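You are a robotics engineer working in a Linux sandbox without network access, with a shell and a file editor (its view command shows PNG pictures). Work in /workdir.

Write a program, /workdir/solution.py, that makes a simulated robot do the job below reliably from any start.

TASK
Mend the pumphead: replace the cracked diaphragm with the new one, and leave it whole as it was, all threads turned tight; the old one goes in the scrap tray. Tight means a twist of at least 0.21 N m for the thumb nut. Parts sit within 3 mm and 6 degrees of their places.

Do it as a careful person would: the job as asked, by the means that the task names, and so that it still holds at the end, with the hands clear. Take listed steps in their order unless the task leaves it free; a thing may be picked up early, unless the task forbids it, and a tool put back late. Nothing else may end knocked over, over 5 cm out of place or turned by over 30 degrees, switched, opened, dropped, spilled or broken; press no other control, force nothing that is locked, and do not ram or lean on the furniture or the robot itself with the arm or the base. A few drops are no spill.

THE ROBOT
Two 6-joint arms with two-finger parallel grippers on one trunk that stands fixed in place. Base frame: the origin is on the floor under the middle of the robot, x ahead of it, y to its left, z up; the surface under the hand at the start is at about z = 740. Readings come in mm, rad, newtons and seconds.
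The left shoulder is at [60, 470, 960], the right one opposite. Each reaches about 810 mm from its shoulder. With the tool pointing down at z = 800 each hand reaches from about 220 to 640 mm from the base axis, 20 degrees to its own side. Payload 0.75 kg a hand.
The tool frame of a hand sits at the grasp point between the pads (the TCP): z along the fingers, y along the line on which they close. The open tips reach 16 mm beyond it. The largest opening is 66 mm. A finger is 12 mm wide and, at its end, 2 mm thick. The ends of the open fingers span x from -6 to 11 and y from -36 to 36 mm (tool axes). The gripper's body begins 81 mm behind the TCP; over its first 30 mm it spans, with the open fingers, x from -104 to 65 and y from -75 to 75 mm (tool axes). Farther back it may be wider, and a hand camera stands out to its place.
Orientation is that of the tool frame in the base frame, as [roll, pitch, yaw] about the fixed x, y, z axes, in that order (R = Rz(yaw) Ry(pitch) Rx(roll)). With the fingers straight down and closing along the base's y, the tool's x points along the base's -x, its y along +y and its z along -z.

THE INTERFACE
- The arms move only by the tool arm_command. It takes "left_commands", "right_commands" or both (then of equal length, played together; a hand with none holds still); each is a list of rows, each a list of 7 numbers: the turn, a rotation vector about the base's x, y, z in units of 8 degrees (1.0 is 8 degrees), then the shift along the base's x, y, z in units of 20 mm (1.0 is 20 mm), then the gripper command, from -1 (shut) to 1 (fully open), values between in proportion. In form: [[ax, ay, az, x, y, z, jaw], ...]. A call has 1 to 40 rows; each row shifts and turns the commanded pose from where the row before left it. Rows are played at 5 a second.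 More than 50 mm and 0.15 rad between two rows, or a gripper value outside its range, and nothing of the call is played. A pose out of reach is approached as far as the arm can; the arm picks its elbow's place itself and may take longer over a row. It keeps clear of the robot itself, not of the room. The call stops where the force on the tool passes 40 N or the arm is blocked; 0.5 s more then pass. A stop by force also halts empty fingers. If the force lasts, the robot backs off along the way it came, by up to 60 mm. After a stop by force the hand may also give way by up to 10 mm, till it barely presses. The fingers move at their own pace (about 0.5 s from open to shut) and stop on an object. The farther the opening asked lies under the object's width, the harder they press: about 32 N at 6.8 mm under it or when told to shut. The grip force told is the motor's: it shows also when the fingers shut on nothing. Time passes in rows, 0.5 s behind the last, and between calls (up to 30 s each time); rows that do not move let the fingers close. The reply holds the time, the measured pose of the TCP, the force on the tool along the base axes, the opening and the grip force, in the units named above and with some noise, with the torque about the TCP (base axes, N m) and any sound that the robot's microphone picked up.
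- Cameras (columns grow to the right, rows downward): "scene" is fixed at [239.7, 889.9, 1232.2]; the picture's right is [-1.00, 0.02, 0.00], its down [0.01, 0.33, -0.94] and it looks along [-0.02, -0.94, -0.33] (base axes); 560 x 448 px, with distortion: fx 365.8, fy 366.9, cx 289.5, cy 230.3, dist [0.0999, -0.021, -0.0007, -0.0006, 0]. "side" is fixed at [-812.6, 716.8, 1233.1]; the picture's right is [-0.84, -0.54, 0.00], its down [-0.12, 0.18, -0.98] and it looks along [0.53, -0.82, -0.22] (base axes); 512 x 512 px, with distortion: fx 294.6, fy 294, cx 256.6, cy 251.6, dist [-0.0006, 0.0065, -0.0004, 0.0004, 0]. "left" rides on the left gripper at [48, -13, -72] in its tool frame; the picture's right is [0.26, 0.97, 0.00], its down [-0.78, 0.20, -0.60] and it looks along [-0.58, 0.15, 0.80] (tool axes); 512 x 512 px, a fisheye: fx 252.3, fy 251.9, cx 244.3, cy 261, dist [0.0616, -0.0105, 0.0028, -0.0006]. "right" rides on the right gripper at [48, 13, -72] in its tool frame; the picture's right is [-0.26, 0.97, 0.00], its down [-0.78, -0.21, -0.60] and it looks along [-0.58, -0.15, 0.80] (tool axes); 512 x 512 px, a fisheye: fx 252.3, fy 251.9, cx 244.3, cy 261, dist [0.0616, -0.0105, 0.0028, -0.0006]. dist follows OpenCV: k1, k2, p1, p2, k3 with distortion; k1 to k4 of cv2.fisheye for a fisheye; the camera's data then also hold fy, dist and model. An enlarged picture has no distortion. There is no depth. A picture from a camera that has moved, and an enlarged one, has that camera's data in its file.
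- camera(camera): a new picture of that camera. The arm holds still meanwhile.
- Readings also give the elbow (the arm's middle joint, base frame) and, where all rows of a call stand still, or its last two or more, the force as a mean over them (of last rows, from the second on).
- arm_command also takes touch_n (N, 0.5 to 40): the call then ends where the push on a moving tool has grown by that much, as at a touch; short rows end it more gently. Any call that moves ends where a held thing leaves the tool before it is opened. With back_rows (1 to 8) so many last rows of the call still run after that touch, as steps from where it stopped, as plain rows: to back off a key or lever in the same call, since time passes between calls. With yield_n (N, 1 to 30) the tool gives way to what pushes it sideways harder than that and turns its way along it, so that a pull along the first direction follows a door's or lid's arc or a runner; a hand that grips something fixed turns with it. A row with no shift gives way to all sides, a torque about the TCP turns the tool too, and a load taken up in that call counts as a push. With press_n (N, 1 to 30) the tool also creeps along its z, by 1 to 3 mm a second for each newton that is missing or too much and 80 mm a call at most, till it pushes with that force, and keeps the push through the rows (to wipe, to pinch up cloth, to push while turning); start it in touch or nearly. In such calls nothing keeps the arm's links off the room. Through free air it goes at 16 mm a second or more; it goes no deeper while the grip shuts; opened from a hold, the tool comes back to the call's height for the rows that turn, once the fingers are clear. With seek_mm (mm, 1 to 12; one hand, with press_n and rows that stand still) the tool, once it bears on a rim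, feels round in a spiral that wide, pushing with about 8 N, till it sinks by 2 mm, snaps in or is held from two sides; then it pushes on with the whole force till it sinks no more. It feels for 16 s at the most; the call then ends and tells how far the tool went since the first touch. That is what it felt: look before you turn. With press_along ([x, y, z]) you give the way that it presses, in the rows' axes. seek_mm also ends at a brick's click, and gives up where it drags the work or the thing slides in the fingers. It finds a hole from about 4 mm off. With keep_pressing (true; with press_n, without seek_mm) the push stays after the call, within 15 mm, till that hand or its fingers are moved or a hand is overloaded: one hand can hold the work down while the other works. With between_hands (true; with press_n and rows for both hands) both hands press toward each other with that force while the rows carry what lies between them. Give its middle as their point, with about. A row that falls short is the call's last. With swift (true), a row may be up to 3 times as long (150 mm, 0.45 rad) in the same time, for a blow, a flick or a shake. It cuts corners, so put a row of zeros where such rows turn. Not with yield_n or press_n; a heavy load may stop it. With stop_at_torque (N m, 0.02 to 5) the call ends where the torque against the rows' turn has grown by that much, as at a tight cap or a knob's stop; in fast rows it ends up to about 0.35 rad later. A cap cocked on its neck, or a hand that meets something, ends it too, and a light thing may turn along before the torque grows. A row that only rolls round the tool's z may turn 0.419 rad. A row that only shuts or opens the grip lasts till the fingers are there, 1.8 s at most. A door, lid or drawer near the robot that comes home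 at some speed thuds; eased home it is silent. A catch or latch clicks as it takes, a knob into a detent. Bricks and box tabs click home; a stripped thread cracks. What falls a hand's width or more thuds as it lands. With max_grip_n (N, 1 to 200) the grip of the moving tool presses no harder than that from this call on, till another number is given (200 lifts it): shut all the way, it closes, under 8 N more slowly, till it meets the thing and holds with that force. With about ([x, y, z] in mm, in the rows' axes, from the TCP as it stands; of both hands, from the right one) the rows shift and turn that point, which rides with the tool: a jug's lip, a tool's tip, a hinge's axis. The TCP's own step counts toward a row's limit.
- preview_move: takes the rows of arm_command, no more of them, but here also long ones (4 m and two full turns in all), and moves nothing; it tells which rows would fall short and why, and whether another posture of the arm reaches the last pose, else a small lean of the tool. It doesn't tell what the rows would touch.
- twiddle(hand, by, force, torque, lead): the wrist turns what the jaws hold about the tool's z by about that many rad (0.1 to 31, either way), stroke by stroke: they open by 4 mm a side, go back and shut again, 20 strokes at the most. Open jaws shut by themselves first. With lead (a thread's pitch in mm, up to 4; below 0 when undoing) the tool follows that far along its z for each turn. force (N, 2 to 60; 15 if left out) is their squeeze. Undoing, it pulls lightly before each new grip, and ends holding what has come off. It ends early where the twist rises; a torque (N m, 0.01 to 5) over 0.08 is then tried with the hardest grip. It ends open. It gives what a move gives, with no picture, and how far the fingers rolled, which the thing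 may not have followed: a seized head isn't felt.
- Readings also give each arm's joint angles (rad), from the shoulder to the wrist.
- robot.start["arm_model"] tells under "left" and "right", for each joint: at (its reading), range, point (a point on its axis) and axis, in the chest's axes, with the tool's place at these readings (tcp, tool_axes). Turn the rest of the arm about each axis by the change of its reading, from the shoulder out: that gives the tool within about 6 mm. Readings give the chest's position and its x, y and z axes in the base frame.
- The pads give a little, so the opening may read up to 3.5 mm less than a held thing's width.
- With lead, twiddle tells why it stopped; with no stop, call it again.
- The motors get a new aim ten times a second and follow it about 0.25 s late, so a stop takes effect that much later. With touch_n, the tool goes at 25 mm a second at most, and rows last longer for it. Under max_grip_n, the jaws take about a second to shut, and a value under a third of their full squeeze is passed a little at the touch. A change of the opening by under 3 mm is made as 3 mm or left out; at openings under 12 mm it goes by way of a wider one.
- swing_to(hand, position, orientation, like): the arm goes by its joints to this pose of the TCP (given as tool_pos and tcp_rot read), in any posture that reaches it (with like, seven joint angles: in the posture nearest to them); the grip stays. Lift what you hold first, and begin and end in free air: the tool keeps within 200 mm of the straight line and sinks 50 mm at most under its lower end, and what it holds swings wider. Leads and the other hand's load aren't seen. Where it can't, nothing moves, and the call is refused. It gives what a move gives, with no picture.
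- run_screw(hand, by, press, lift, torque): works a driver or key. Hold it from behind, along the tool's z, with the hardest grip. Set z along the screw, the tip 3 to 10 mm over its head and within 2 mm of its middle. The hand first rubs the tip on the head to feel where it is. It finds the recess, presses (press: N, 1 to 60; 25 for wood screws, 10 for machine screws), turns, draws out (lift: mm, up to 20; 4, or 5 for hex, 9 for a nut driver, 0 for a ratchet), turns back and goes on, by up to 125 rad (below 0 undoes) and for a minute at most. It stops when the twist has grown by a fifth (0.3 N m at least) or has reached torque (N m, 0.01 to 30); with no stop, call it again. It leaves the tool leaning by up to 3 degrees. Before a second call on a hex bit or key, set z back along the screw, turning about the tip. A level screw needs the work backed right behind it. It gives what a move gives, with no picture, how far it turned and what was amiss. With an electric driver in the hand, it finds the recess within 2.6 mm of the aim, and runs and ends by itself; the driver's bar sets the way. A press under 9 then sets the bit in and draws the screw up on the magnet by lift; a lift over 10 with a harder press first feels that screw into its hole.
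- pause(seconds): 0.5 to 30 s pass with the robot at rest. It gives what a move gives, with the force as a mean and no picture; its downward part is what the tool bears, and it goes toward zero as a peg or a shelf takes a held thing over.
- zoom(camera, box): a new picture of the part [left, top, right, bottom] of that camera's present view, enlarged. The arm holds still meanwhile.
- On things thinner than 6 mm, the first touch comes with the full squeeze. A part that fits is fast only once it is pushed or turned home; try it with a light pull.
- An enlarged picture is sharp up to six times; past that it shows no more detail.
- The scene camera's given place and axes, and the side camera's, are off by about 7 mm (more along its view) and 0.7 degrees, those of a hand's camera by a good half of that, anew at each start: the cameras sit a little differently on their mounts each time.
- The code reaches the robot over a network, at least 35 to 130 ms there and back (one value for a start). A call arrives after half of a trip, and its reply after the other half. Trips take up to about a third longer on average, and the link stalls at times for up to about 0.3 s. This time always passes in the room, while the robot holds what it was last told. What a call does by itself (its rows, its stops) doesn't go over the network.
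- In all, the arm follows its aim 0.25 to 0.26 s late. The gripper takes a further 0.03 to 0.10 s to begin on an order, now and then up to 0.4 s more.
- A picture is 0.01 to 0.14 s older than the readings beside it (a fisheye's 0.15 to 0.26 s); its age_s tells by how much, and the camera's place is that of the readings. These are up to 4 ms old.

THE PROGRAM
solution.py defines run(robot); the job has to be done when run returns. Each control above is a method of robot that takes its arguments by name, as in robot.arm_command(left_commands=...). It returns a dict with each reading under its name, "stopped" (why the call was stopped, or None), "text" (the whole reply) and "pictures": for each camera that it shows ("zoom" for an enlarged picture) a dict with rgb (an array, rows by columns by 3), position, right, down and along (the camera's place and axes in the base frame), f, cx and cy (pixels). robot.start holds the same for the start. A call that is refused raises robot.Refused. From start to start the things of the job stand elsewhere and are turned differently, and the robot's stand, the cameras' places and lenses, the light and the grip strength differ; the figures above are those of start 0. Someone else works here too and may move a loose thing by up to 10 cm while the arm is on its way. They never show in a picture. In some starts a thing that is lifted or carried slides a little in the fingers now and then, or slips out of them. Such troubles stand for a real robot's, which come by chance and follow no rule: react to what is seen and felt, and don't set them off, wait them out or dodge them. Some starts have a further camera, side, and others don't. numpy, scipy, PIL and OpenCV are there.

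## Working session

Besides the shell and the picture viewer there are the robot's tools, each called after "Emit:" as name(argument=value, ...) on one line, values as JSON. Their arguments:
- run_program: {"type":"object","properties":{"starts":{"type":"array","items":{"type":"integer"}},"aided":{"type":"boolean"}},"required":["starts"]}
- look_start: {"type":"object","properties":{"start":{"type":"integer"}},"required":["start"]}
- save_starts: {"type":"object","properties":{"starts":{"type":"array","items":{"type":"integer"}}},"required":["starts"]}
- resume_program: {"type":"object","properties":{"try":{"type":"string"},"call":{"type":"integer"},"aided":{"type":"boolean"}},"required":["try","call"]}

Start 0 reads:
time: 0.0
left_tool_pos: [345.7, 68.5, 1034.5]
left_tcp_rot: [3.129, -0.011, 3.138]
left_contact_force: [0.1, -0.1, 0.7]
left_wrist_torque: [-0.02, 0.04, 0.01]
left_grip_width: 66.0
left_finger_force: 0.0
left_joint angles: [0.951, 0.513, 0.0, 0.916, 0.002, 1.73, 0.948]
left_elbow: [176.0, 307.9, 1192.1]
right_tool_pos: [309.0, -171.4, 1068.7]
right_tcp_rot: [-3.131, -0.009, -3.137]
right_contact_force: [-0.3, 0.4, -0.4]
right_wrist_torque: [0.0, 0.0, 0.01]
right_grip_width: 66.0
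right_finger_force: 0.0
right_joint angles: [0.876, 0.11, 0.0, 1.405, 0.0, 1.641, 0.871]
right_elbow: [118.9, -398.8, 1252.1]
chest position: [0.0, 0.0, 959.9]
chest axes: [[1.0, 0.0, 0.0], [0.0, 1.0, 0.0], [0.0, 0.0, 1.0]]
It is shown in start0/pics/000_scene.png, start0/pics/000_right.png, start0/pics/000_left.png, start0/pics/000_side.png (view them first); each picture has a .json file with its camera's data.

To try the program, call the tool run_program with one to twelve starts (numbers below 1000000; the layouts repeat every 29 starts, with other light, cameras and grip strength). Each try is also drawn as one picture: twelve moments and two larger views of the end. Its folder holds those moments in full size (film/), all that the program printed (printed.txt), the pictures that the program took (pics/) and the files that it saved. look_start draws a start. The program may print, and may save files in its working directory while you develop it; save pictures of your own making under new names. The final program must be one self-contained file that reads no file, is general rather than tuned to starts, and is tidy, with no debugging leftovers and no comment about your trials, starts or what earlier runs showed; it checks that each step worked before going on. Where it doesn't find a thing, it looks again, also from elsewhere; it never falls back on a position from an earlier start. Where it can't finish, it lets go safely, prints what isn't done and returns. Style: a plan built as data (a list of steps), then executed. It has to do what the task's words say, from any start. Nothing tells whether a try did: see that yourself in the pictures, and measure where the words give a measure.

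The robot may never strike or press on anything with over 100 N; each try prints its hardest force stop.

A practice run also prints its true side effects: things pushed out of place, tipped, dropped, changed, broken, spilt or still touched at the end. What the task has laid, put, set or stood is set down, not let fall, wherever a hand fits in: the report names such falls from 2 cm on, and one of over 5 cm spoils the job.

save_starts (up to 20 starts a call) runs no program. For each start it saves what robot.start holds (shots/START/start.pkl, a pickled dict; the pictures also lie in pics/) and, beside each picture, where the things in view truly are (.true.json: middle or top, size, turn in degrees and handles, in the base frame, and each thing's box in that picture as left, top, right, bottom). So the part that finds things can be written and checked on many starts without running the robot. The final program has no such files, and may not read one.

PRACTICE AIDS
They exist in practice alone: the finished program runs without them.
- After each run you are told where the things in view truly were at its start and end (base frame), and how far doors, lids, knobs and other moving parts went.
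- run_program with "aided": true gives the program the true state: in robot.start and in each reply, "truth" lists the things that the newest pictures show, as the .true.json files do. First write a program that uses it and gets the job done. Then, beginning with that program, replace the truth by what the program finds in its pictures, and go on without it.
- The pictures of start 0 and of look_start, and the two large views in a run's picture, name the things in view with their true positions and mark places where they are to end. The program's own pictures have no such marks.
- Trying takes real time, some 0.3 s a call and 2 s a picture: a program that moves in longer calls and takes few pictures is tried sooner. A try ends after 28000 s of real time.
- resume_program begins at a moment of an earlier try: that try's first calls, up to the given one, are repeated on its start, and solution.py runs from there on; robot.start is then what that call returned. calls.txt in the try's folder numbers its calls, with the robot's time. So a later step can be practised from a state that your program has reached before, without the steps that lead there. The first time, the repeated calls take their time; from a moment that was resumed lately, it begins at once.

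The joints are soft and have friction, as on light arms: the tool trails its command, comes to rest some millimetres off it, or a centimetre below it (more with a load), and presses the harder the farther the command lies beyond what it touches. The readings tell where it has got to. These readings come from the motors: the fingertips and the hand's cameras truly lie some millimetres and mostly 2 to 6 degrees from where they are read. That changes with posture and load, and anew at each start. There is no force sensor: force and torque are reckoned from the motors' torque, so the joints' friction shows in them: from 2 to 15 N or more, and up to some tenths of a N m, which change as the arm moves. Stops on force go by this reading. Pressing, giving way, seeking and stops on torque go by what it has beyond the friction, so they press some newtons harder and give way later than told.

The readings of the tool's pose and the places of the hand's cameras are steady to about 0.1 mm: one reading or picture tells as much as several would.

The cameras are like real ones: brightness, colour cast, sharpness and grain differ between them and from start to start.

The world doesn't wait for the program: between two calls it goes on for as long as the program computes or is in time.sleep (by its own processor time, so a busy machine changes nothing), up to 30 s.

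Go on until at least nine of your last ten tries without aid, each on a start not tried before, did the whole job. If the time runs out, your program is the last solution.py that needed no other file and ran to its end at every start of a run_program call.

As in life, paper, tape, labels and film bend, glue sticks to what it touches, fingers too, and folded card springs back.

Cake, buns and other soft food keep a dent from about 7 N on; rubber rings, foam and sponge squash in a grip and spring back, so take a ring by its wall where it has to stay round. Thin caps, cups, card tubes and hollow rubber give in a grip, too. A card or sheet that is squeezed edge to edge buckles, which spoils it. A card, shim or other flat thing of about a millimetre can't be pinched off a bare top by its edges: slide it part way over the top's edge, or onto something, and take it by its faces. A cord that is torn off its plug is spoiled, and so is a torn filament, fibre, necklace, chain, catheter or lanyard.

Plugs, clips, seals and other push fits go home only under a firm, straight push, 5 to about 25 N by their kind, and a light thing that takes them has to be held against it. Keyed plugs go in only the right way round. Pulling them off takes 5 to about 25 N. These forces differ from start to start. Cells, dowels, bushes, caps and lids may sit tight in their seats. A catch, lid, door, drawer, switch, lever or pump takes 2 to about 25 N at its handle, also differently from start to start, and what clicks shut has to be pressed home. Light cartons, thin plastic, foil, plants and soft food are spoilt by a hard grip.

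```bash
cd /workdir; ls -laR . | head -50; cat start0/pics/*.json; nproc; free -g; python3 -c "import cv2,scipy,numpy;print(cv2.__version__,scipy.__version__,numpy.__version__)"
```

```text
.:
total 16
drwxr-xr-x  4 agent agent 4096 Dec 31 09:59 .
drwxr-xr-x 22 root  root  4096 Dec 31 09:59 ..
drwxr-xr-x  2 agent agent 4096 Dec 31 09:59 pics
drwxr-xr-x  3 agent agent 4096 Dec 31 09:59 start0

./pics:
total 8
drwxr-xr-x 2 agent agent 4096 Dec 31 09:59 .
drwxr-xr-x 4 agent agent 4096 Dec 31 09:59 ..

./start0:
total 12
drwxr-xr-x 3 agent agent 4096 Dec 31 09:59 .
drwxr-xr-x 4 agent agent 4096 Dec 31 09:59 ..
drwxr-xr-x 2 agent agent 4096 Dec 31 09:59 pics

./start0/pics:
total 1508
drwxr-xr-x 2 agent agent   4096 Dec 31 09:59 .
drwxr-xr-x 3 agent agent   4096 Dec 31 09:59 ..
-rw-r--r-- 1 agent agent    272 Jan  1  1970 000_left.json
-rw-r--r-- 1 agent agent 406287 Jan  1  1970 000_left.png
-rw-r--r-- 1 agent agent    275 Jan  1  1970 000_right.json
-rw-r--r-- 1 agent agent 332879 Jan  1  1970 000_right.png
-rw-r--r-- 1 agent agent    275 Jan  1  1970 000_scene.json
-rw-r--r-- 1 agent agent 390634 Jan  1  1970 000_scene.png
-rw-r--r-- 1 agent agent    277 Jan  1  1970 000_side.json
-rw-r--r-- 1 agent agent 380240 Jan  1  1970 000_side.png
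{"position": [297.4, 55.1, 1107.2], "right": [-0.2518, 0.9677, 0.0141], "down": [0.7827, 0.1951, 0.5911], "along": [0.5692, 0.1598, -0.8065], "f": 252.3, "cx": 244.3, "cy": 261.0, "fy": 251.9, "dist": [0.0616, -0.0105, 0.0028, -0.0006], "model": "fisheye", "age_s": 0.191}{"position": [260.8, -157.4, 1142.2], "right": [0.2516, 0.9678, -0.0135], "down": [0.781, -0.1947, 0.5933], "along": [0.5716, -0.1598, -0.8048], "f": 252.3, "cx": 244.3, "cy": 261.0, "fy": 251.9, "dist": [0.0616, -0.0105, 0.0028, -0.0006], "model": "fisheye", "age_s": 0.225}{"position": [239.7, 889.9, 1232.2], "right": [-0.9998, 0.0216, 0.0], "down": [0.0071, 0.3281, -0.9446], "along": [-0.0204, -0.9444, -0.3282], "f": 365.8, "cx": 289.5, "cy": 230.3, "fy": 366.9, "dist": [0.0999, -0.021, -0.0007, -0.0006, 0], "model": "radial", "age_s": 0.031}{"position": [-812.6, 716.8, 1233.1], "right": [-0.8394, -0.5435, 0.0], "down": [-0.1192, 0.1841, -0.9756], "along": [0.5303, -0.8189, -0.2194], "f": 294.6, "cx": 256.6, "cy": 251.6, "fy": 294.0, "dist": [-0.0006, 0.0065, -0.0004, 0.0004, 0], "model": "radial", "age_s": 0.029}2
               total        used        free      shared  buff/cache   available
Mem:               3           0           3           0           0           3
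Swap:              0           0           0
4.12.0 1.16.1 2.3.5
```

View /workdir/start0/pics/000_scene.png

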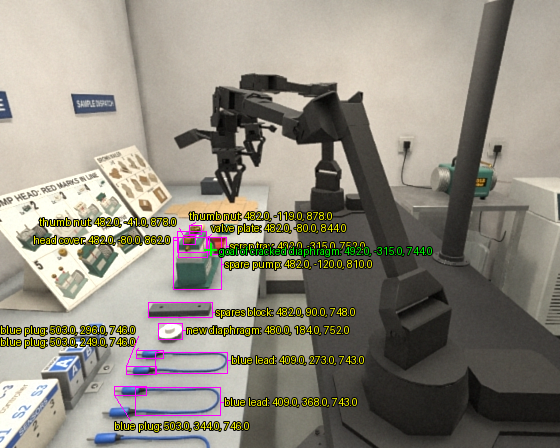

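View /workdir/start0/pics/000_right.png

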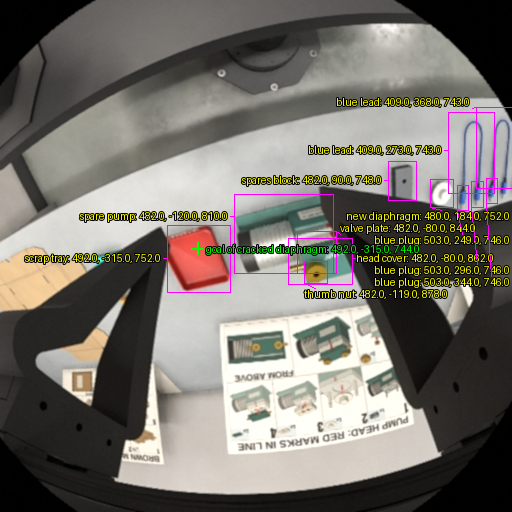

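View /workdir/start0/pics/000_left.png

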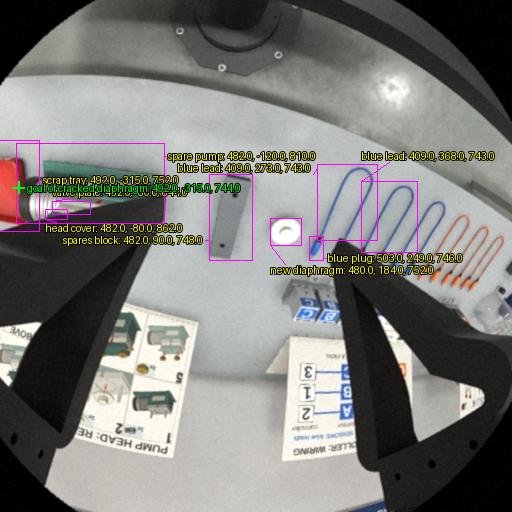

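View /workdir/start0/pics/000_side.png

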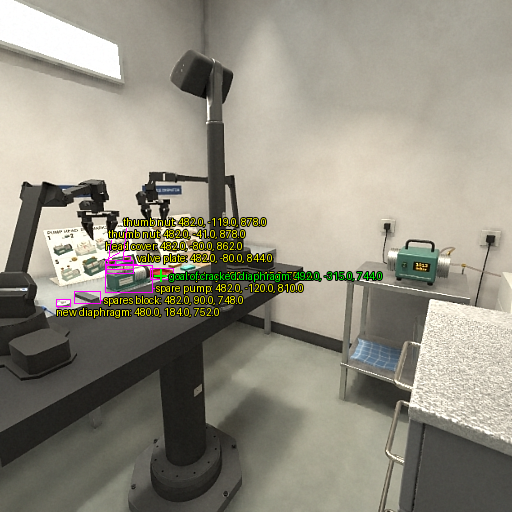

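Emit:
save_starts(starts=[0,1,2,3,4,5,6,7,8,9,10,11,12,13,14])

```text
shots/0: start.pkl, pics/000_scene.true.json, pics/000_right.true.json, pics/000_left.true.json, pics/000_side.true.json
shots/1: start.pkl, pics/000_scene.true.json, pics/000_right.true.json, pics/000_left.true.json, pics/000_side.true.json
shots/2: start.pkl, pics/000_scene.true.json, pics/000_right.true.json, pics/000_left.true.json, pics/000_side.true.json
shots/3: start.pkl, pics/000_scene.true.json, pics/000_right.true.json, pics/000_left.true.json, pics/000_side.true.json
shots/4: start.pkl, pics/000_scene.true.json, pics/000_right.true.json, pics/000_left.true.json, pics/000_side.true.json
shots/5: start.pkl, pics/000_scene.true.json, pics/000_right.true.json, pics/000_left.true.json, pics/000_side.true.json
shots/6: start.pkl, pics/000_scene.true.json, pics/000_right.true.json, pics/000_left.true.json, pics/000_side.true.json
shots/7: start.pkl, pics/000_scene.true.json, pics/000_right.true.json, pics/000_left.true.json, pics/000_side.true.json
shots/8: start.pkl, pics/000_scene.true.json, pics/000_right.true.json, pics/000_left.true.json, pics/000_side.true.json
shots/9: start.pkl, pics/000_scene.true.json, pics/000_right.true.json, pics/000_left.true.json, pics/000_side.true.json
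shots/10: start.pkl, pics/000_scene.true.json, pics/000_right.true.json, pics/000_left.true.json, pics/000_side.true.json
shots/11: start.pkl, pics/000_scene.true.json, pics/000_right.true.json, pics/000_left.true.json, pics/000_side.true.json
shots/12: start.pkl, pics/000_scene.true.json, pics/000_right.true.json, pics/000_left.true.json, pics/000_side.true.json
shots/13: start.pkl, pics/000_scene.true.json, pics/000_right.true.json, pics/000_left.true.json, pics/000_side.true.json
shots/14: start.pkl, pics/000_scene.true.json, pics/000_right.true.json, pics/000_left.true.json, pics/000_side.true.json
```

Emit:
save_starts(starts=[15,16,17,18,19,20,21,22,23,24,25,26,27,28])

```text
shots/15: start.pkl, pics/000_scene.true.json, pics/000_right.true.json, pics/000_left.true.json, pics/000_side.true.json
shots/16: start.pkl, pics/000_scene.true.json, pics/000_right.true.json, pics/000_left.true.json, pics/000_side.true.json
shots/17: start.pkl, pics/000_scene.true.json, pics/000_right.true.json, pics/000_left.true.json, pics/000_side.true.json
shots/18: start.pkl, pics/000_scene.true.json, pics/000_right.true.json, pics/000_left.true.json, pics/000_side.true.json
shots/19: start.pkl, pics/000_scene.true.json, pics/000_right.true.json, pics/000_left.true.json, pics/000_side.true.json
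shots/20: start.pkl, pics/000_scene.true.json, pics/000_right.true.json, pics/000_left.true.json, pics/000_side.true.json
shots/21: start.pkl, pics/000_scene.true.json, pics/000_right.true.json, pics/000_left.true.json, pics/000_side.true.json
shots/22: start.pkl, pics/000_scene.true.json, pics/000_right.true.json, pics/000_left.true.json, pics/000_side.true.json
shots/23: start.pkl, pics/000_scene.true.json, pics/000_right.true.json, pics/000_left.true.json, pics/000_side.true.json
shots/24: start.pkl, pics/000_scene.true.json, pics/000_right.true.json, pics/000_left.true.json, pics/000_side.true.json
shots/25: start.pkl, pics/000_scene.true.json, pics/000_right.true.json, pics/000_left.true.json, pics/000_side.true.json
shots/26: start.pkl, pics/000_scene.true.json, pics/000_right.true.json, pics/000_left.true.json, pics/000_side.true.json
shots/27: start.pkl, pics/000_scene.true.json, pics/000_right.true.json, pics/000_left.true.json, pics/000_side.true.json
shots/28: start.pkl, pics/000_scene.true.json, pics/000_right.true.json, pics/000_left.true.json, pics/000_side.true.json
```

```bash
cd /workdir; ls shots/0 shots/0/pics; cat shots/0/pics/000_scene.true.json; echo; cat shots/0/pics/000_right.true.json; python3 -c "
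import pickle
d=pickle.load(open('shots/0/start.pkl','rb'))
for k,v in d.items():
    if k=='pictures':
        for c,p in v.items(): print(c,{a:(b if a!='rgb' else b.shape) for a,b in p.items()})
    else: print(k,repr(v))
"
```

```text
shots/0:
pics
start.pkl

shots/0/pics:
000_left.json
000_left.png
000_left.true.json
000_right.json
000_right.png
000_right.true.json
000_scene.json
000_scene.png
000_scene.true.json
000_side.json
000_side.png
000_side.true.json
{"time_s": 0.0, "things": [{"name": "new diaphragm", "centre": [480.0, 184.0, 752.0], "size": [48.0, 48.0, 25.0], "yaw": -29.0, "tilt": 0, "foot_top_z": [740.0, 765.0], "box": [158, 323, 182, 339]}, {"name": "valve plate", "centre": [482.0, -80.0, 844.0], "size": [104.0, 56.0, 20.0], "yaw": -90.0, "tilt": 0, "foot_top_z": [834.0, 854.0], "box": [178, 237, 207, 257]}, {"name": "head cover", "centre": [482.0, -80.0, 862.0], "size": [144.0, 56.0, 16.0], "yaw": -90.0, "tilt": 0, "foot_top_z": [854.0, 870.0], "box": [177, 231, 206, 252]}, {"name": "thumb nut", "centre": [482.0, -41.0, 878.0], "size": [30.0, 30.0, 17.0], "yaw": -90.0, "tilt": 0, "foot_top_z": [870.0, 887.0], "box": [183, 235, 195, 244]}, {"name": "thumb nut", "centre": [482.0, -119.0, 878.0], "size": [30.0, 30.0, 17.0], "yaw": -90.0, "tilt": 0, "foot_top_z": [870.0, 887.0], "box": [189, 225, 201, 234]}, {"name": "scrap tray", "top": [492.0, -315.0, 744.0], "size": [90.0, 110.0], "yaw": 90.0}, {"name": "spares block", "centre": [482.0, 90.0, 748.0], "size": [36.0, 140.0, 16.0], "yaw": -90.0, "tilt": 0, "foot_top_z": [740.0, 756.0], "box": [148, 302, 212, 317]}, {"name": "spare pump", "centre": [482.0, -120.0, 810.0], "size": [200.0, 100.0, 139.0], "yaw": -90.0, "tilt": 0, "foot_top_z": [740.0, 879.0], "box": [173, 237, 221, 289]}, {"name": "blue lead",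 "centre": [409.0, 273.0, 743.0], "corners": [[356.0, 292.0, 742.0], [353.0, 257.0, 742.0], [479.0, 249.0, 746.0], [479.0, 296.0, 746.0]], "top_z": 747.0, "box": [155, 352, 227, 373]}, {"name": "blue plug", "centre": [503.0, 249.0, 746.0], "size": [13.0, 13.0, 52.0], "yaw": 90.0, "tilt": 90, "foot_top_z": [740.0, 753.0], "box": [136, 350, 163, 358]}, {"name": "blue plug", "centre": [503.0, 296.0, 746.0], "size": [13.0, 13.0, 52.0], "yaw": 90.0, "tilt": 90, "foot_top_z": [740.0, 753.0], "box": [126, 366, 156, 374]}, {"name": "scrap tray", "centre": [492.0, -315.0, 752.0], "size": [100.0, 120.0, 25.0], "yaw": -90.0, "tilt": 0, "foot_top_z": [740.0, 765.0], "box": [209, 237, 226, 254]}, {"name": "blue lead", "centre": [409.0, 368.0, 743.0], "corners": [[356.0, 387.0, 742.0], [353.0, 352.0, 742.0], [479.0, 344.0, 746.0], [479.0, 391.0, 746.0]], "top_z": 747.0, "box": [135, 387, 220, 415]}, {"name": "blue plug", "centre": [503.0, 344.0, 746.0], "size": [13.0, 13.0, 52.0], "yaw": 90.0, "tilt": 90, "foot_top_z": [740.0, 753.0], "box": [114, 386, 146, 395]}]}
{"time_s": 0.0, "things": [{"name": "new diaphragm", "centre": [480.0, 184.0, 752.0], "size": [48.0, 48.0, 25.0], "yaw": -29.0, "tilt": 0, "foot_top_z": [740.0, 765.0], "box": [430, 179, 453, 207]}, {"name": "valve plate", "centre": [482.0, -80.0, 844.0], "size": [104.0, 56.0, 20.0], "yaw": -90.0, "tilt": 0, "foot_top_z": [834.0, 854.0], "box": [297, 231, 336, 273]}, {"name": "head cover", "centre": [482.0, -80.0, 862.0], "size": [144.0, 56.0, 16.0], "yaw": -90.0, "tilt": 0, "foot_top_z": [854.0, 870.0], "box": [288, 238, 352, 284]}, {"name": "thumb nut", "centre": [482.0, -41.0, 878.0], "size": [30.0, 30.0, 17.0], "yaw": -90.0, "tilt": 0, "foot_top_z": [870.0, 887.0]}, {"name": "thumb nut", "centre": [482.0, -119.0, 878.0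], "size": [30.0, 30.0, 17.0], "yaw": -90.0, "tilt": 0, "foot_top_z": [870.0, 887.0], "box": [304, 261, 327, 283]}, {"name": "scrap tray", "top": [492.0, -315.0, 744.0], "size": [90.0, 110.0], "yaw": 90.0}, {"name": "spares block", "centre": [482.0, 90.0, 748.0], "size": [36.0, 140.0, 16.0], "yaw": -90.0, "tilt": 0, "foot_top_z": [740.0, 756.0], "box": [388, 161, 416, 200]}, {"name": "spare pump", "centre": [482.0, -120.0, 810.0], "size": [200.0, 100.0, 139.0], "yaw": -90.0, "tilt": 0, "foot_top_z": [740.0, 879.0], "box": [234, 194, 333, 273]}, {"name": "blue lead", "centre": [409.0, 273.0, 743.0], "corners": [[356.0, 292.0, 742.0], [353.0, 257.0, 742.0], [479.0, 249.0, 746.0], [479.0, 296.0, 746.0]], "top_z": 747.0, "box": [448, 112, 494, 193]}, {"name": "blue plug", "centre": [503.0, 249.0, 746.0], "size": [13.0, 13.0, 52.0], "yaw": 90.0, "tilt": 90, "foot_top_z": [740.0, 753.0], "box": [457, 185, 468, 210]}, {"name": "blue plug", "centre": [503.0, 296.0, 746.0], "size": [13.0, 13.0, 52.0], "yaw": 90.0, "tilt": 90, "foot_top_z": [740.0, 753.0], "box": [471, 181, 483, 207]}, {"name": "scrap tray", "centre": [492.0, -315.0, 752.0], "size": [100.0, 120.0, 25.0], "yaw": -90.0, "tilt": 0, "foot_top_z": [740.0, 765.0], "box": [167, 225, 230, 292]}, {"name": "blue lead", "centre": [409.0, 368.0, 743.0], "corners": [[356.0, 387.0, 742.0], [353.0, 352.0, 742.0], [479.0, 344.0, 746.0], [479.0, 391.0, 746.0]], "top_z": 747.0, "box": [476, 107, 523, 188]}, {"name": "blue plug", "centre": [503.0, 344.0, 746.0], "size": [13.0, 13.0, 52.0], "yaw": 90.0, "tilt": 90, "foot_top_z": [740.0, 753.0], "box": [486, 178, 497, 203]}]}stopped None
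text 'time: 0.0\nleft_tool_pos: [345.7, 68.5, 1034.5]\nleft_tcp_rot: [3.129, -0.011, 3.138]\nleft_contact_force: [0.1, -0.1, 0.7]\nleft_wrist_torque: [-0.02, 0.04, 0.01]\nleft_grip_width: 66.0\nleft_finger_force: 0.0\nleft_joint angles: [0.951, 0.513, 0.0, 0.916, 0.002, 1.73, 0.948]\nleft_elbow: [176.0, 307.9, 1192.1]\nright_tool_pos: [309.0, -171.4, 1068.7]\nright_tcp_rot: [-3.131, -0.009, -3.137]\nright_contact_force: [-0.3, 0.4, -0.4]\nright_wrist_torque: [0.0, 0.0, 0.01]\nright_grip_width: 66.0\nright_finger_force: 0.0\nright_joint angles: [0.876, 0.11, 0.0, 1.405, 0.0, 1.641, 0.871]\nright_elbow: [118.9, -398.8, 1252.1]\nchest position: [0.0, 0.0, 959.9]\nchest axes: [[1.0, 0.0, 0.0], [0.0, 1.0, 0.0], [0.0, 0.0, 1.0]]'
time 0.0
left_tool_pos [345.7, 68.5, 1034.5]
left_tcp_rot [3.129, -0.011, 3.138]
left_contact_force [0.1, -0.1, 0.7]
left_wrist_torque [-0.02, 0.04, 0.01]
left_grip_width 66.0
left_finger_force 0.0
left_joint angles [0.951, 0.513, 0.0, 0.916, 0.002, 1.73, 0.948]
left_elbow [176.0, 307.9, 1192.1]
right_tool_pos [309.0, -171.4, 1068.7]
right_tcp_rot [-3.131, -0.009, -3.137]
right_contact_force [-0.3, 0.4, -0.4]
right_wrist_torque [0.0, 0.0, 0.01]
right_grip_width 66.0
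right_finger_force 0.0
right_joint angles [0.876, 0.11, 0.0, 1.405, 0.0, 1.641, 0.871]
right_elbow [118.9, -398.8, 1252.1]
chest position [0.0, 0.0, 959.9]
chest axes [[1.0, 0.0, 0.0], [0.0, 1.0, 0.0], [0.0, 0.0, 1.0]]
scene {'position': array([ 239.7,  889.9, 1232.2]), 'right': array([-0.9998,  0.0216,  0.    ]), 'down': array([ 0.0071,  0.3281, -0.9446]), 'along': array([-0.0204, -0.9444, -0.3282]), 'f': 365.8, 'cx': 289.5, 'cy': 230.3, 'fy': 366.9, 'dist': array([ 0.0999, -0.021 , -0.0007, -0.0006,  0.    ]), 'model': 'radial', 'age_s': 0.031, 'rgb': (448, 560, 3)}
right {'position': array([ 260.8, -157.4, 1142.2]), 'right': array([ 0.2516,  0.9678, -0.0135]), 'down': array([ 0.781 , -0.1947,  0.5933]), 'along': array([ 0.5716, -0.1598, -0.8048]), 'f': 252.3, 'cx': 244.3, 'cy': 261.0, 'fy': 251.9, 'dist': array([ 0.0616, -0.0105,  0.0028, -0.0006]), 'model': 'fisheye', 'age_s': 0.225, 'rgb': (512, 512, 3)}
left {'position': array([ 297.4,   55.1, 1107.2]), 'right': array([-0.2518,  0.9677,  0.0141]), 'down': array([0.7827, 0.1951, 0.5911]), 'along': array([ 0.5692,  0.1598, -0.8065]), 'f': 252.3, 'cx': 244.3, 'cy': 261.0, 'fy': 251.9, 'dist': array([ 0.0616, -0.0105,  0.0028, -0.0006]), 'model': 'fisheye', 'age_s': 0.191, 'rgb': (512, 512, 3)}
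side {'position': array([-812.6,  716.8, 1233.1]), 'right': array([-0.8394, -0.5435,  0.    ]), 'down': array([-0.1192,  0.1841, -0.9756]), 'along': array([ 0.5303, -0.8189, -0.2194]), 'f': 294.6, 'cx': 256.6, 'cy': 251.6, 'fy': 294.0, 'dist': array([-0.0006,  0.0065, -0.0004,  0.0004,  0.    ]), 'model': 'radial', 'age_s': 0.029, 'rgb': (512, 512, 3)}
arm_model {'left': {'at': [0.95173, 0.51295, 0.00017, 0.91682, 0.00227, 1.7291, 0.94702], 'range': [[-3.05433, 3.05433], [-1.81514, 1.22173], [0.0, 0.0], [0.03491, 3.10669], [-3.05433, 3.05433], [-1.8326, 2.19911], [-3.05433, 3.05433]], 'point': [[60.0, 470.0, -48.0], [60.0, 470.0, 0.0], [60.0, 470.0, 0.0], [175.5, 307.8, 232.2], [290.4, 146.6, 260.3], [347.9, 65.9, 274.4], [346.6, 67.3, 169.6]], 'axis': [[0.0, 0.0, -1.0], [0.8144, 0.5803, 0.0], [0.0, 0.0, 0.0], [0.8144, 0.5803, 0.0], [-0.5745, 0.8063, -0.1406], [0.8146, 0.58, -0.0023], [0.0118, -0.0127, 0.9998]], 'slides': [False, False, False, False, False, False, False], 'tcp': [345.6, 68.5, 74.6], 'tool_axes': [[-0.9999, 0.0042, 0.0111], [0.0044, 0.9999, 0.0127], [-0.011, 0.0127, -0.9999]]}, 'right': {'at': [0.87633, 0.10943, 0.0, 1.40534, -0.00052, 1.64113, 0.87074], 'range': [[-3.05433, 3.05433], [-1.81514, 1.22173], [0.0, 0.0], [0.03491, 3.10669], [-3.05433, 3.05433], [-1.8326, 2.19911], [-3.05433, 3.05433]], 'point': [[60.0, -470.0, -48.1], [60.0, -470.0, 0.0], [60.0, -470.0, 0.0], [118.9, -399.3, 291.7], [246.7, -245.9, 302.9], [310.6, -169.2, 308.5], [309.6, -170.4, 203.8]], 'axis': [[0.0, 0.0, 1.0], [-0.7684, 0.64, 0.0], [0.0, 0.0, 0.0], [-0.7684, 0.64, 0.0], [0.639, 0.7671, 0.056], [-0.7683, 0.6401, -0.0005], [-0.0088, -0.0114, -0.9999]], 'slides': [False, False, False, False, False, False, False], 'tcp': [308.9, -171.5, 108.8], 'tool_axes': [[-1.0, -0.0046, 0.008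], [-0.0047, 0.9999, -0.0113], [-0.008, -0.0114, -0.9999]]}}
```

```bash
cd /workdir; cat > summ.py <<'E'
import json,glob,pickle
for s in range(29):
    T={}
    for f in glob.glob(f'shots/{s}/pics/*.true.json'):
        for t in json.load(open(f))['things']:
            k=(t['name'],tuple(t.get('centre',t.get('top'))))
            T[k]=t
    d=pickle.load(open(f'shots/{s}/start.pkl','rb'))
    print('==',s,d['left_tool_pos'],d['right_tool_pos'],d['pictures']['scene']['position'],list(d['pictures']), d['chest position'])
    for k in sorted(T):
        t=T[k]
        if 'lead' in k[0] or 'plug' in k[0] or 'top' in t: continue
        print('   ',k[0],k[1],t.get('size'),t.get('yaw'),t.get('foot_top_z'))
E
python3 summ.py | head -150
```

```text
== 0 [345.7, 68.5, 1034.5] [309.0, -171.4, 1068.7] [ 239.7  889.9 1232.2] ['scene', 'right', 'left', 'side'] [0.0, 0.0, 959.9]
    head cover (482.0, -80.0, 862.0) [144.0, 56.0, 16.0] -90.0 [854.0, 870.0]
    new diaphragm (480.0, 184.0, 752.0) [48.0, 48.0, 25.0] -29.0 [740.0, 765.0]
    scrap tray (492.0, -315.0, 752.0) [100.0, 120.0, 25.0] -90.0 [740.0, 765.0]
    spare pump (482.0, -120.0, 810.0) [200.0, 100.0, 139.0] -90.0 [740.0, 879.0]
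    spares block (482.0, 90.0, 748.0) [36.0, 140.0, 16.0] -90.0 [740.0, 756.0]
    thumb nut (482.0, -119.0, 878.0) [30.0, 30.0, 17.0] -90.0 [870.0, 887.0]
    thumb nut (482.0, -41.0, 878.0) [30.0, 30.0, 17.0] -90.0 [870.0, 887.0]
    valve plate (482.0, -80.0, 844.0) [104.0, 56.0, 20.0] -90.0 [834.0, 854.0]
== 1 [259.7, 126.3, 1082.0] [342.2, -83.0, 1034.7] [-815.9  719.8 1798.3] ['scene', 'right', 'left', 'side'] [0.2, -0.0, 960.2]
    cold pack (302.0, -390.0, 748.0) [80.0, 50.0, 17.0] -95.0 [740.0, 757.0]
    head cover (332.0, 20.0, 862.0) [144.0, 56.0, 16.0] -90.0 [854.0, 870.0]
    leaflet (597.0, 117.0, 873.0) [420.0, 193.0, 265.0] -103.0 [740.0, 1005.0]
    new diaphragm (273.0, 304.0, 752.0) [48.0, 48.0, 25.0] 156.0 [740.0, 765.0]
    sample case (412.0, -390.0, 749.0) [72.0, 46.0, 19.0] -86.0 [740.0, 759.0]
    scrap tray (342.0, -215.0, 752.0) [100.0, 120.0, 25.0] -90.0 [740.0, 765.0]
    spare pump (332.0, -20.0, 810.0) [200.0, 100.0, 139.0] -90.0 [740.0, 879.0]
    spares block (332.0, 190.0, 748.0) [36.0, 140.0, 16.0] -90.0 [740.0, 756.0]
    thumb nut (332.0, -19.0, 878.0) [30.0, 30.0, 17.0] -90.0 [870.0, 887.0]
    thumb nut (332.0, 59.0, 878.0) [30.0, 30.0, 17.0] -90.0 [870.0, 887.0]
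    valve plate (332.0, 20.0, 844.0) [104.0, 56.0, 20.0] -90.0 [834.0, 854.0]
== 2 [318.0, 153.9, 1035.8] [336.2, -105.8, 1035.7] [ 601.2  554.8 1683.7] ['scene', 'right', 'left', 'side'] [0.0, -0.1, 960.1]
    cold pack (352.0, -390.0, 748.0) [80.0, 50.0, 17.0] -95.0 [740.0, 757.0]
    head cover (382.0, 20.0, 862.0) [144.0, 56.0, 16.0] -90.0 [854.0, 870.0]
    leaflet (670.0, -2.0, 873.0) [420.0, 193.0, 265.0] -101.0 [740.0, 1005.0]
    new diaphragm (425.0, 283.0, 752.0) [48.0, 48.0, 25.0] -121.0 [740.0, 765.0]
    sample case (462.0, -390.0, 749.0) [72.0, 46.0, 19.0] -86.0 [740.0, 759.0]
    scrap tray (392.0, -215.0, 752.0) [100.0, 120.0, 25.0] -90.0 [740.0, 765.0]
    spare pump (382.0, -20.0, 810.0) [200.0, 100.0, 139.0] -90.0 [740.0, 879.0]
    spares block (382.0, 190.0, 748.0) [36.0, 140.0, 16.0] -90.0 [740.0, 756.0]
    thumb nut (382.0, -19.0, 878.0) [30.0, 30.0, 17.0] -90.0 [870.0, 887.0]
    thumb nut (382.0, 59.0, 878.0) [30.0, 30.0, 17.0] -90.0 [870.0, 887.0]
    valve plate (382.0, 20.0, 844.0) [104.0, 56.0, 20.0] -90.0 [834.0, 854.0]
== 3 [290.5, 202.4, 1138.3] [268.2, -107.2, 1095.1] [-499.2 -262.5 2326.7] ['scene', 'right', 'left', 'side'] [-0.0, 0.1, 960.1]
    cold pack (402.0, -340.0, 748.0) [80.0, 50.0, 17.0] -95.0 [740.0, 757.0]
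    head cover (432.0, 70.0, 862.0) [144.0, 56.0, 16.0] -90.0 [854.0, 870.0]
    new diaphragm (329.0, 176.0, 753.0) [48.0, 48.0, 25.0] -49.0 [726.0, 780.0]
    scrap tray (442.0, -165.0, 752.0) [100.0, 120.0, 25.0] -90.0 [740.0, 765.0]
    spare pump (432.0, 30.0, 810.0) [200.0, 100.0, 139.0] -90.0 [740.0, 879.0]
    spares block (408.0, 190.0, 748.0) [36.0, 140.0, 16.0] -80.0 [740.0, 756.0]
    thumb nut (432.0, 31.0, 878.0) [30.0, 30.0, 17.0] -90.0 [870.0, 887.0]
    thumb nut (432.0, 109.0, 878.0) [30.0, 30.0, 17.0] -90.0 [870.0, 887.0]
    valve plate (432.0, 70.0, 844.0) [104.0, 56.0, 20.0] -90.0 [834.0, 854.0]
== 4 [363.6, 254.7, 1037.0] [282.5, -60.7, 1084.8] [-997.7  706.9 1658.3] ['scene', 'right', 'left', 'side'] [-0.1, 0.0, 960.1]
    cold pack (402.0, -290.0, 748.0) [80.0, 50.0, 17.0] -95.0 [740.0, 757.0]
    head cover (432.0, 120.0, 862.0) [144.0, 56.0, 16.0] -90.0 [854.0, 870.0]
    leaflet (706.0, 226.0, 873.0) [420.0, 193.0, 265.0] -93.0 [740.0, 1005.0]
    new diaphragm (315.0, 222.0, 752.0) [48.0, 48.0, 25.0] 144.0 [740.0, 765.0]
    scrap tray (442.0, -115.0, 752.0) [100.0, 120.0, 25.0] -90.0 [740.0, 765.0]
    spare pump (432.0, 80.0, 810.0) [200.0, 100.0, 139.0] -90.0 [740.0, 879.0]
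    spares block (432.0, 290.0, 748.0) [36.0, 140.0, 16.0] -90.0 [740.0, 756.0]
    thumb nut (432.0, 81.0, 878.0) [30.0, 30.0, 17.0] -90.0 [870.0, 887.0]
    thumb nut (432.0, 159.0, 878.0) [30.0, 30.0, 17.0] -90.0 [870.0, 887.0]
    valve plate (432.0, 120.0, 844.0) [104.0, 56.0, 20.0] -90.0 [834.0, 854.0]
== 5 [349.4, 46.2, 1034.6] [347.5, -231.4, 1036.4] [-434.5 -224.8 2284.2] ['scene', 'right', 'left', 'side'] [0.1, 0.1, 960.0]
    cold pack (402.0, -490.0, 748.0) [80.0, 50.0, 17.0] -95.0 [740.0, 757.0]
    head cover (432.0, -80.0, 862.0) [144.0, 56.0, 16.0] -90.0 [854.0, 870.0]
    new diaphragm (327.0, -30.0, 752.0) [48.0, 48.0, 25.0] -83.0 [740.0, 765.0]
    sample case (512.0, -490.0, 749.0) [72.0, 46.0, 19.0] -86.0 [740.0, 759.0]
    scrap tray (442.0, -315.0, 752.0) [100.0, 120.0, 25.0] -90.0 [740.0, 765.0]
    spare pump (432.0, -120.0, 810.0) [200.0, 100.0, 139.0] -90.0 [740.0, 879.0]
    spares block (432.0, 90.0, 748.0) [36.0, 140.0, 16.0] -90.0 [740.0, 756.0]
    thumb nut (432.0, -119.0, 878.0) [30.0, 30.0, 17.0] -90.0 [870.0, 887.0]
    thumb nut (432.0, -41.0, 878.0) [30.0, 30.0, 17.0] -90.0 [870.0, 887.0]
    valve plate (432.0, -80.0, 844.0) [104.0, 56.0, 20.0] -90.0 [834.0, 854.0]
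== 6 [278.0, 79.1, 1094.2] [405.4, -247.5, 1036.1] [ -99.4 1212.7 1413.5] ['scene', 'right', 'left', 'side'] [0.0, -0.0, 960.2]
    brown mailer left inner wall (369.0, -556.0, 741.0) None None None
    cold pack (352.0, -440.0, 748.0) [80.0, 50.0, 17.0] -95.0 [740.0, 757.0]
    head cover (382.0, -30.0, 862.0) [144.0, 56.0, 16.0] -90.0 [854.0, 870.0]
    leaflet (586.0, -127.0, 873.0) [420.0, 193.0, 265.0] -92.0 [740.0, 1005.0]
    new diaphragm (345.0, 211.0, 752.0) [48.0, 48.0, 25.0] 17.0 [740.0, 765.0]
    sample case (462.0, -440.0, 749.0) [72.0, 46.0, 19.0] -86.0 [740.0, 759.0]
    scrap tray (392.0, -265.0, 752.0) [100.0, 120.0, 25.0] -90.0 [740.0, 765.0]
    spare pump (382.0, -70.0, 810.0) [200.0, 100.0, 139.0] -90.0 [740.0, 879.0]
    spares block (382.0, 140.0, 748.0) [36.0, 140.0, 16.0] -90.0 [740.0, 756.0]
    thumb nut (382.0, -69.0, 878.0) [30.0, 30.0, 17.0] -90.0 [870.0, 887.0]
    thumb nut (382.0, 9.0, 878.0) [30.0, 30.0, 17.0] -90.0 [870.0, 887.0]
    valve plate (382.0, -30.0, 844.0) [104.0, 56.0, 20.0] -90.0 [834.0, 854.0]
== 7 [336.1, 106.7, 1035.1] [295.8, -193.5, 1109.3] [ 125.6 1043.1 1823.8] ['scene', 'right', 'left', 'side'] [-0.2, -0.2, 959.9]
    head cover (482.0, -80.0, 862.0) [144.0, 56.0, 16.0] -90.0 [854.0, 870.0]
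    new diaphragm (421.0, 183.0, 752.0) [48.0, 48.0, 25.0] 119.0 [740.0, 765.0]
    scrap tray (492.0, -315.0, 752.0) [100.0, 120.0, 25.0] -90.0 [740.0, 765.0]
    spare pump (482.0, -120.0, 810.0) [200.0, 100.0, 139.0] -90.0 [740.0, 879.0]
    spares block (482.0, 90.0, 748.0) [36.0, 140.0, 16.0] -90.0 [740.0, 756.0]
    thumb nut (482.0, -119.0, 878.0) [30.0, 30.0, 17.0] -90.0 [870.0, 887.0]
    thumb nut (482.0, -41.0, 878.0) [30.0, 30.0, 17.0] -90.0 [870.0, 887.0]
    valve plate (482.0, -80.0, 844.0) [104.0, 56.0, 20.0] -90.0 [834.0, 854.0]
== 8 [347.7, 57.0, 1034.5] [311.9, -166.5, 1096.5] [-926.3  387.8 1785.1] ['scene', 'right', 'left', 'side'] [0.0, -0.1, 960.1]
    cold pack (402.0, -440.0, 748.0) [80.0, 50.0, 17.0] -95.0 [740.0, 757.0]
    head cover (432.0, -30.0, 862.0) [144.0, 56.0, 16.0] -90.0 [854.0, 870.0]
    leaflet (678.0, -34.0, 873.0) [420.0, 193.0, 265.0] -90.0 [740.0, 1005.0]
    new diaphragm (324.0, -96.0, 752.0) [48.0, 48.0, 25.0] -101.0 [740.0, 765.0]
    scrap tray (442.0, -265.0, 752.0) [100.0, 120.0, 25.0] -90.0 [740.0, 765.0]
    spare pump (432.0, -70.0, 810.0) [200.0, 100.0, 139.0] -90.0 [740.0, 879.0]
    spares block (432.0, 140.0, 748.0) [36.0, 140.0, 16.0] -90.0 [740.0, 756.0]
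    thumb nut (432.0, -69.0, 878.0) [30.0, 30.0, 17.0] -90.0 [870.0, 887.0]
    thumb nut (432.0, 9.0, 878.0) [30.0, 30.0, 17.0] -90.0 [870.0, 887.0]
    valve plate (432.0, -30.0, 844.0) [104.0, 56.0, 20.0] -90.0 [834.0, 854.0]
== 9 [272.2, 96.9, 1091.7] [407.0, -250.5, 1036.3] [-679.1 -511.6 2299.1] ['scene', 'right', 'left', 'side'] [0.0, 0.1, 959.9]
    brown mailer left inner wall (419.0, -556.0, 741.0) None None None
    brown mailer left wall top (419.0, -590.0, 741.0) None None None
    cold pack (402.0, -440.0, 748.0) [80.0, 50.0, 17.0] -95.0 [740.0, 757.0]
    head cover (432.0, -30.0, 862.0) [144.0, 56.0, 16.0] -90.0 [854.0, 870.0]
    leaflet (695.0, -42.0, 873.0) [420.0, 193.0, 265.0] -92.0 [740.0, 1005.0]
    new diaphragm (317.0, 71.0, 752.0) [48.0, 48.0, 25.0] 125.0 [740.0, 765.0]
    sample case (512.0, -440.0, 749.0) [72.0, 46.0, 19.0] -86.0 [740.0, 759.0]
    scrap tray (442.0, -265.0, 752.0) [100.0, 120.0, 25.0] -90.0 [740.0, 765.0]
    spare pump (432.0, -70.0, 810.0) [200.0, 100.0, 139.0] -90.0 [740.0, 879.0]
    spares block (432.0, 140.0, 748.0) [36.0, 140.0, 16.0] -90.0 [740.0, 756.0]
    thumb nut (432.0, -69.0, 878.0) [30.0, 30.0, 17.0] -90.0 [870.0, 887.0]
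    thumb nut (432.0, 9.0, 878.0) [30.0, 30.0, 17.0] -90.0 [870.0, 887.0]
    valve plate (432.0, -30.0, 844.0) [104.0, 56.0, 20.0] -90.0 [834.0, 854.0]
== 10 [325.3, 262.7, 1116.4] [347.0, -61.6, 1034.5] [-925.3  444.7 1987.2] ['scene', 'right', 'left', 'side'] [-0.2, -0.1, 960.1]
    cold pack (352.0, -290.0, 748.0) [80.0, 50.0, 17.0] -95.0 [740.0, 757.0]
    head cover (382.0, 120.0, 862.0) [144.0, 56.0, 16.0] -90.0 [854.0, 870.0]
    new diaphragm (286.0, 183.0, 752.0) [48.0, 48.0, 25.0] -173.0 [740.0, 765.0]
    sample case (462.0, -290.0, 749.0) [72.0, 46.0, 19.0] -86.0 [740.0, 759.0]
    scrap tray (392.0, -115.0, 752.0) [100.0, 120.0, 25.0] -90.0 [740.0, 765.0]
    spare pump (382.0, 80.0, 810.0) [200.0, 100.0, 139.0] -90.0 [740.0, 879.0]
    spares block (382.0, 290.0, 748.0) [36.0, 140.0, 16.0] -90.0 [740.0, 756.0]
    thumb nut (382.0, 81.0, 878.0) [30.0, 30.0, 17.0] -90.0 [870.0, 887.0]
    thumb nut (382.0, 159.0, 878.0) [30.0, 30.0, 17.0] -90.0 [870.0, 887.0]
    valve plate (382.0, 120.0, 844.0) [104.0, 56.0, 20.0] -90.0 [834.0, 854.0]
== 11 [284.5, 211.0, 1144.6] [347.7, -59.3, 1034.7] [-1027.5   481.4  1806.2] ['scene', 'right', 'left', 'side'] [0.1, -0.0, 960.1]
    cold pack (402.0, -340.0, 748.0) [80.0, 50.0, 17.0] -95.0 [740.0, 757.0]
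    head cover (432.0, 70.0, 862.0) [144.0, 56.0, 16.0] -90.0 [854.0, 870.0]
    leaflet (692.0, 154.0, 873.0) [420.0, 193.0, 265.0] -70.0 [740.0, 1005.0]
    new diaphragm (428.0, 331.0, 752.0) [48.0, 48.0, 25.0] 32.0 [740.0, 765.0]
    sample case (512.0, -340.0, 749.0) [72.0, 46.0, 19.0] -86.0 [740.0, 759.0]
    scrap tray (442.0, -165.0, 752.0) [100.0, 120.0, 25.0] -90.0 [740.0, 765.0]
    spare pump (432.0, 30.0, 810.0) [200.0, 100.0, 139.0] -90.0 [740.0, 879.0]
    spares block (432.0, 240.0, 748.0) [36.0, 140.0, 16.0] -90.0 [740.0, 756.0]
    thumb nut (432.0, 31.0, 878.0) [30.0, 30.0, 17.0] -90.0 [870.0, 887.0]
    thumb nut (432.0, 109.0, 878.0) [30.0, 30.0, 17.0] -90.0 [870.0, 887.0]
    valve plate (432.0, 70.0, 844.0) [104.0, 56.0, 20.0] -90.0 [834.0, 854.0]
== 12 [315.4, 159.2, 1036.1] [341.8, -85.7, 1034.9] [-374.1  158.7 2317.1] ['scene', 'right', 'left', 'side'] [0.0, 0.1, 960.0]
    cold pack (402.0, -340.0, 748.0) [80.0, 50.0, 17.0] -95.0 [740.0, 757.0]
    head cover (432.0, 70.0, 862.0) [144.0, 56.0, 16.0] -90.0 [854.0, 870.0]
    new diaphragm (307.0, 124.0, 752.0) [48.0, 48.0, 25.0] 12.0 [740.0, 765.0]
    sample case (512.0, -340.0, 749.0) [72.0, 46.0, 19.0] -86.0 [740.0, 759.0]
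    scrap tray (442.0, -165.0, 752.0) [100.0, 120.0, 25.0] -90.0 [740.0, 765.0]
    spare pump (432.0, 30.0, 810.0) [200.0, 100.0, 139.0] -90.0 [740.0, 879.0]
    spares block (432.0, 240.0, 748.0) [36.0, 140.0, 16.0] -90.0 [740.0, 756.0]
    thumb nut (432.0, 31.0, 878.0) [30.0, 30.0, 17.0] -90.0 [870.0, 887.0]
    thumb nut (432.0, 109.0, 878.0) [30.0, 30.0, 17.0] -90.0 [870.0, 887.0]
    valve plate (432.0, 70.0, 844.0) [104.0, 56.0, 20.0] -90.0 [834.0, 854.0]
== 13 [276.1, 85.3, 1088.9] [385.5, -284.4, 1074.6] [-726.8  640.  1773.9] ['scene', 'right', 'left', 'side'] [-0.0, 0.1, 960.2]
    brown mailer left inner wall (369.0, -556.0, 741.0) None None None
    cold pack (352.0, -440.0, 748.0) [80.0, 50.0, 17.0] -95.0 [740.0, 757.0]
    head cover (382.0, -30.0, 862.0) [144.0, 56.0, 16.0] -90.0 [854.0, 870.0]Traceback (most recent call last):
  File "/workdir/summ.py", line 13, in <module>
    print('   ',k[0],k[1],t.get('size'),t.get('yaw'),t.get('foot_top_z'))
    ~~~~~^^^^^^^^^^^^^^^^^^^^^^^^^^^^^^^^^^^^^^^^^^^^^^^^^^^^^^^^^^^^^^^^
BrokenPipeError: [Errno 32] Broken pipe
```

```bash
cd /workdir; cat > summ.py <<'E'
import json,glob,pickle
for s in range(29):
    T={}
    for f in glob.glob(f'shots/{s}/pics/*.true.json'):
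        for t in json.load(open(f))['things']:
            if 'centre' in t: T[t['name']]=t
    d=pickle.load(open(f'shots/{s}/start.pkl','rb'))
    o=f'{s:2d} '
    for n in ['head cover','new diaphragm','scrap tray','spares block','leaflet']:
        if n in T:
            t=T[n]; o+=f"{n[:5]} {t['centre'][0]:.0f},{t['centre'][1]:.0f},{t['centre'][2]:.0f} y{t['yaw']:.0f} t{t['tilt']}| "
    print(o,len(d['pictures']))
E
python3 summ.py
python3 -c "
from PIL import Image
W=Image.new('RGB',(2048,1536))
for i,s in enumerate([1,2,3,4,5,8]):
    for j,c in enumerate(['right','left']):
        W.paste(Image.open(f'shots/{s}/pics/000_{c}.png'),((i%2)*1024+j*512,(i//2)*512))
W.save('/tmp/m.png')"
```

```text
 0 head  482,-80,862 y-90 t0| new d 480,184,752 y-29 t0| scrap 492,-315,752 y-90 t0| spare 482,90,748 y-90 t0|  4
 1 head  332,20,862 y-90 t0| new d 273,304,752 y156 t0| scrap 342,-215,752 y-90 t0| spare 332,190,748 y-90 t0| leafl 597,117,873 y-103 t0|  4
 2 head  382,20,862 y-90 t0| new d 425,283,752 y-121 t0| scrap 392,-215,752 y-90 t0| spare 382,190,748 y-90 t0| leafl 670,-2,873 y-101 t0|  4
 3 head  432,70,862 y-90 t0| new d 329,176,753 y-49 t28| scrap 442,-165,752 y-90 t0| spare 408,190,748 y-80 t0|  4
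 4 head  432,120,862 y-90 t0| new d 315,222,752 y144 t0| scrap 442,-115,752 y-90 t0| spare 432,290,748 y-90 t0| leafl 706,226,873 y-93 t0|  4
 5 head  432,-80,862 y-90 t0| new d 327,-30,752 y-83 t0| scrap 442,-315,752 y-90 t0| spare 432,90,748 y-90 t0|  4
 6 head  382,-30,862 y-90 t0| new d 345,211,752 y17 t0| scrap 392,-265,752 y-90 t0| spare 382,140,748 y-90 t0| leafl 586,-127,873 y-92 t0|  4
 7 head  482,-80,862 y-90 t0| new d 421,183,752 y119 t0| scrap 492,-315,752 y-90 t0| spare 482,90,748 y-90 t0|  4
 8 head  432,-30,862 y-90 t0| new d 324,-96,752 y-101 t0| scrap 442,-265,752 y-90 t0| spare 432,140,748 y-90 t0| leafl 678,-34,873 y-90 t0|  4
 9 head  432,-30,862 y-90 t0| new d 317,71,752 y125 t0| scrap 442,-265,752 y-90 t0| spare 432,140,748 y-90 t0| leafl 695,-42,873 y-92 t0|  4
10 head  382,120,862 y-90 t0| new d 286,183,752 y-173 t0| scrap 392,-115,752 y-90 t0| spare 382,290,748 y-90 t0|  4
11 head  432,70,862 y-90 t0| new d 428,331,752 y32 t0| scrap 442,-165,752 y-90 t0| spare 432,240,748 y-90 t0| leafl 692,154,873 y-70 t0|  4
12 head  432,70,862 y-90 t0| new d 307,124,752 y12 t0| scrap 442,-165,752 y-90 t0| spare 432,240,748 y-90 t0|  4
13 head  382,-30,862 y-90 t0| new d 277,58,752 y-46 t0| scrap 392,-265,752 y-90 t0| spare 382,140,748 y-90 t0| leafl 635,22,873 y-97 t0|  4
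14 head  382,20,862 y-90 t0| new d 396,262,752 y-116 t0| scrap 392,-215,752 y-90 t0| spare 382,190,748 y-90 t0| leafl 632,32,873 y-75 t0|  4
15 head  432,-80,862 y-90 t0| new d 456,37,752 y-158 t26| scrap 442,-315,752 y-90 t0| spare 552,69,748 y-76 t0|  4
16 head  432,-30,862 y-90 t0| new d 324,6,752 y33 t0| scrap 442,-265,752 y-90 t0| spare 432,140,748 y-90 t0| leafl 655,25,873 y-80 t0|  4
17 head  382,-30,862 y-90 t0| new d 274,-43,752 y38 t0| scrap 392,-265,752 y-90 t0| spare 382,140,748 y-90 t0| leafl 721,-23,873 y-76 t0|  4
18 head  382,70,862 y-90 t0| new d 469,307,752 y-13 t0| scrap 392,-165,752 y-90 t0| spare 382,240,748 y-90 t0|  4
19 head  432,-80,862 y-90 t0| new d 327,-7,752 y133 t0| scrap 442,-315,752 y-90 t0| spare 432,90,748 y-90 t0|  4
20 head  332,20,862 y-90 t0| new d 352,269,752 y29 t0| scrap 342,-215,752 y-90 t0| spare 332,190,748 y-90 t0| leafl 591,119,873 y-72 t0|  4
21 head  432,-80,862 y-90 t0| new d 321,-54,752 y-123 t0| scrap 442,-315,752 y-90 t0| spare 432,90,748 y-90 t0|  4
22 head  482,-80,862 y-90 t0| new d 371,-14,752 y-121 t0| scrap 492,-315,752 y-90 t0| spare 482,90,748 y-90 t0|  4
23 head  382,70,862 y-90 t0| new d 318,309,752 y-92 t0| scrap 392,-165,752 y-90 t0| spare 382,240,748 y-90 t0|  4
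24 head  432,70,862 y-90 t0| new d 356,327,752 y114 t0| scrap 442,-165,752 y-90 t0| spare 432,240,748 y-90 t0|  4
25 head  382,120,862 y-90 t0| new d 447,227,752 y-173 t0| scrap 392,-115,752 y-90 t0| spare 382,290,748 y-90 t0| leafl 625,137,873 y-97 t0|  4
26 head  432,-30,862 y-90 t0| new d 419,133,752 y6 t25| scrap 442,-265,752 y-90 t0| spare 446,155,748 y-120 t0| leafl 666,-161,873 y-92 t0|  4
27 head  382,20,862 y-90 t0| new d 436,174,752 y-124 t26| scrap 392,-215,752 y-90 t0| spare 403,217,748 y-99 t0| leafl 667,114,873 y-95 t0|  4
28 head  332,20,862 y-90 t0| new d 305,289,752 y-45 t0| scrap 342,-215,752 y-90 t0| spare 332,190,748 y-90 t0| leafl 545,-51,873 y-90 t0|  4
```

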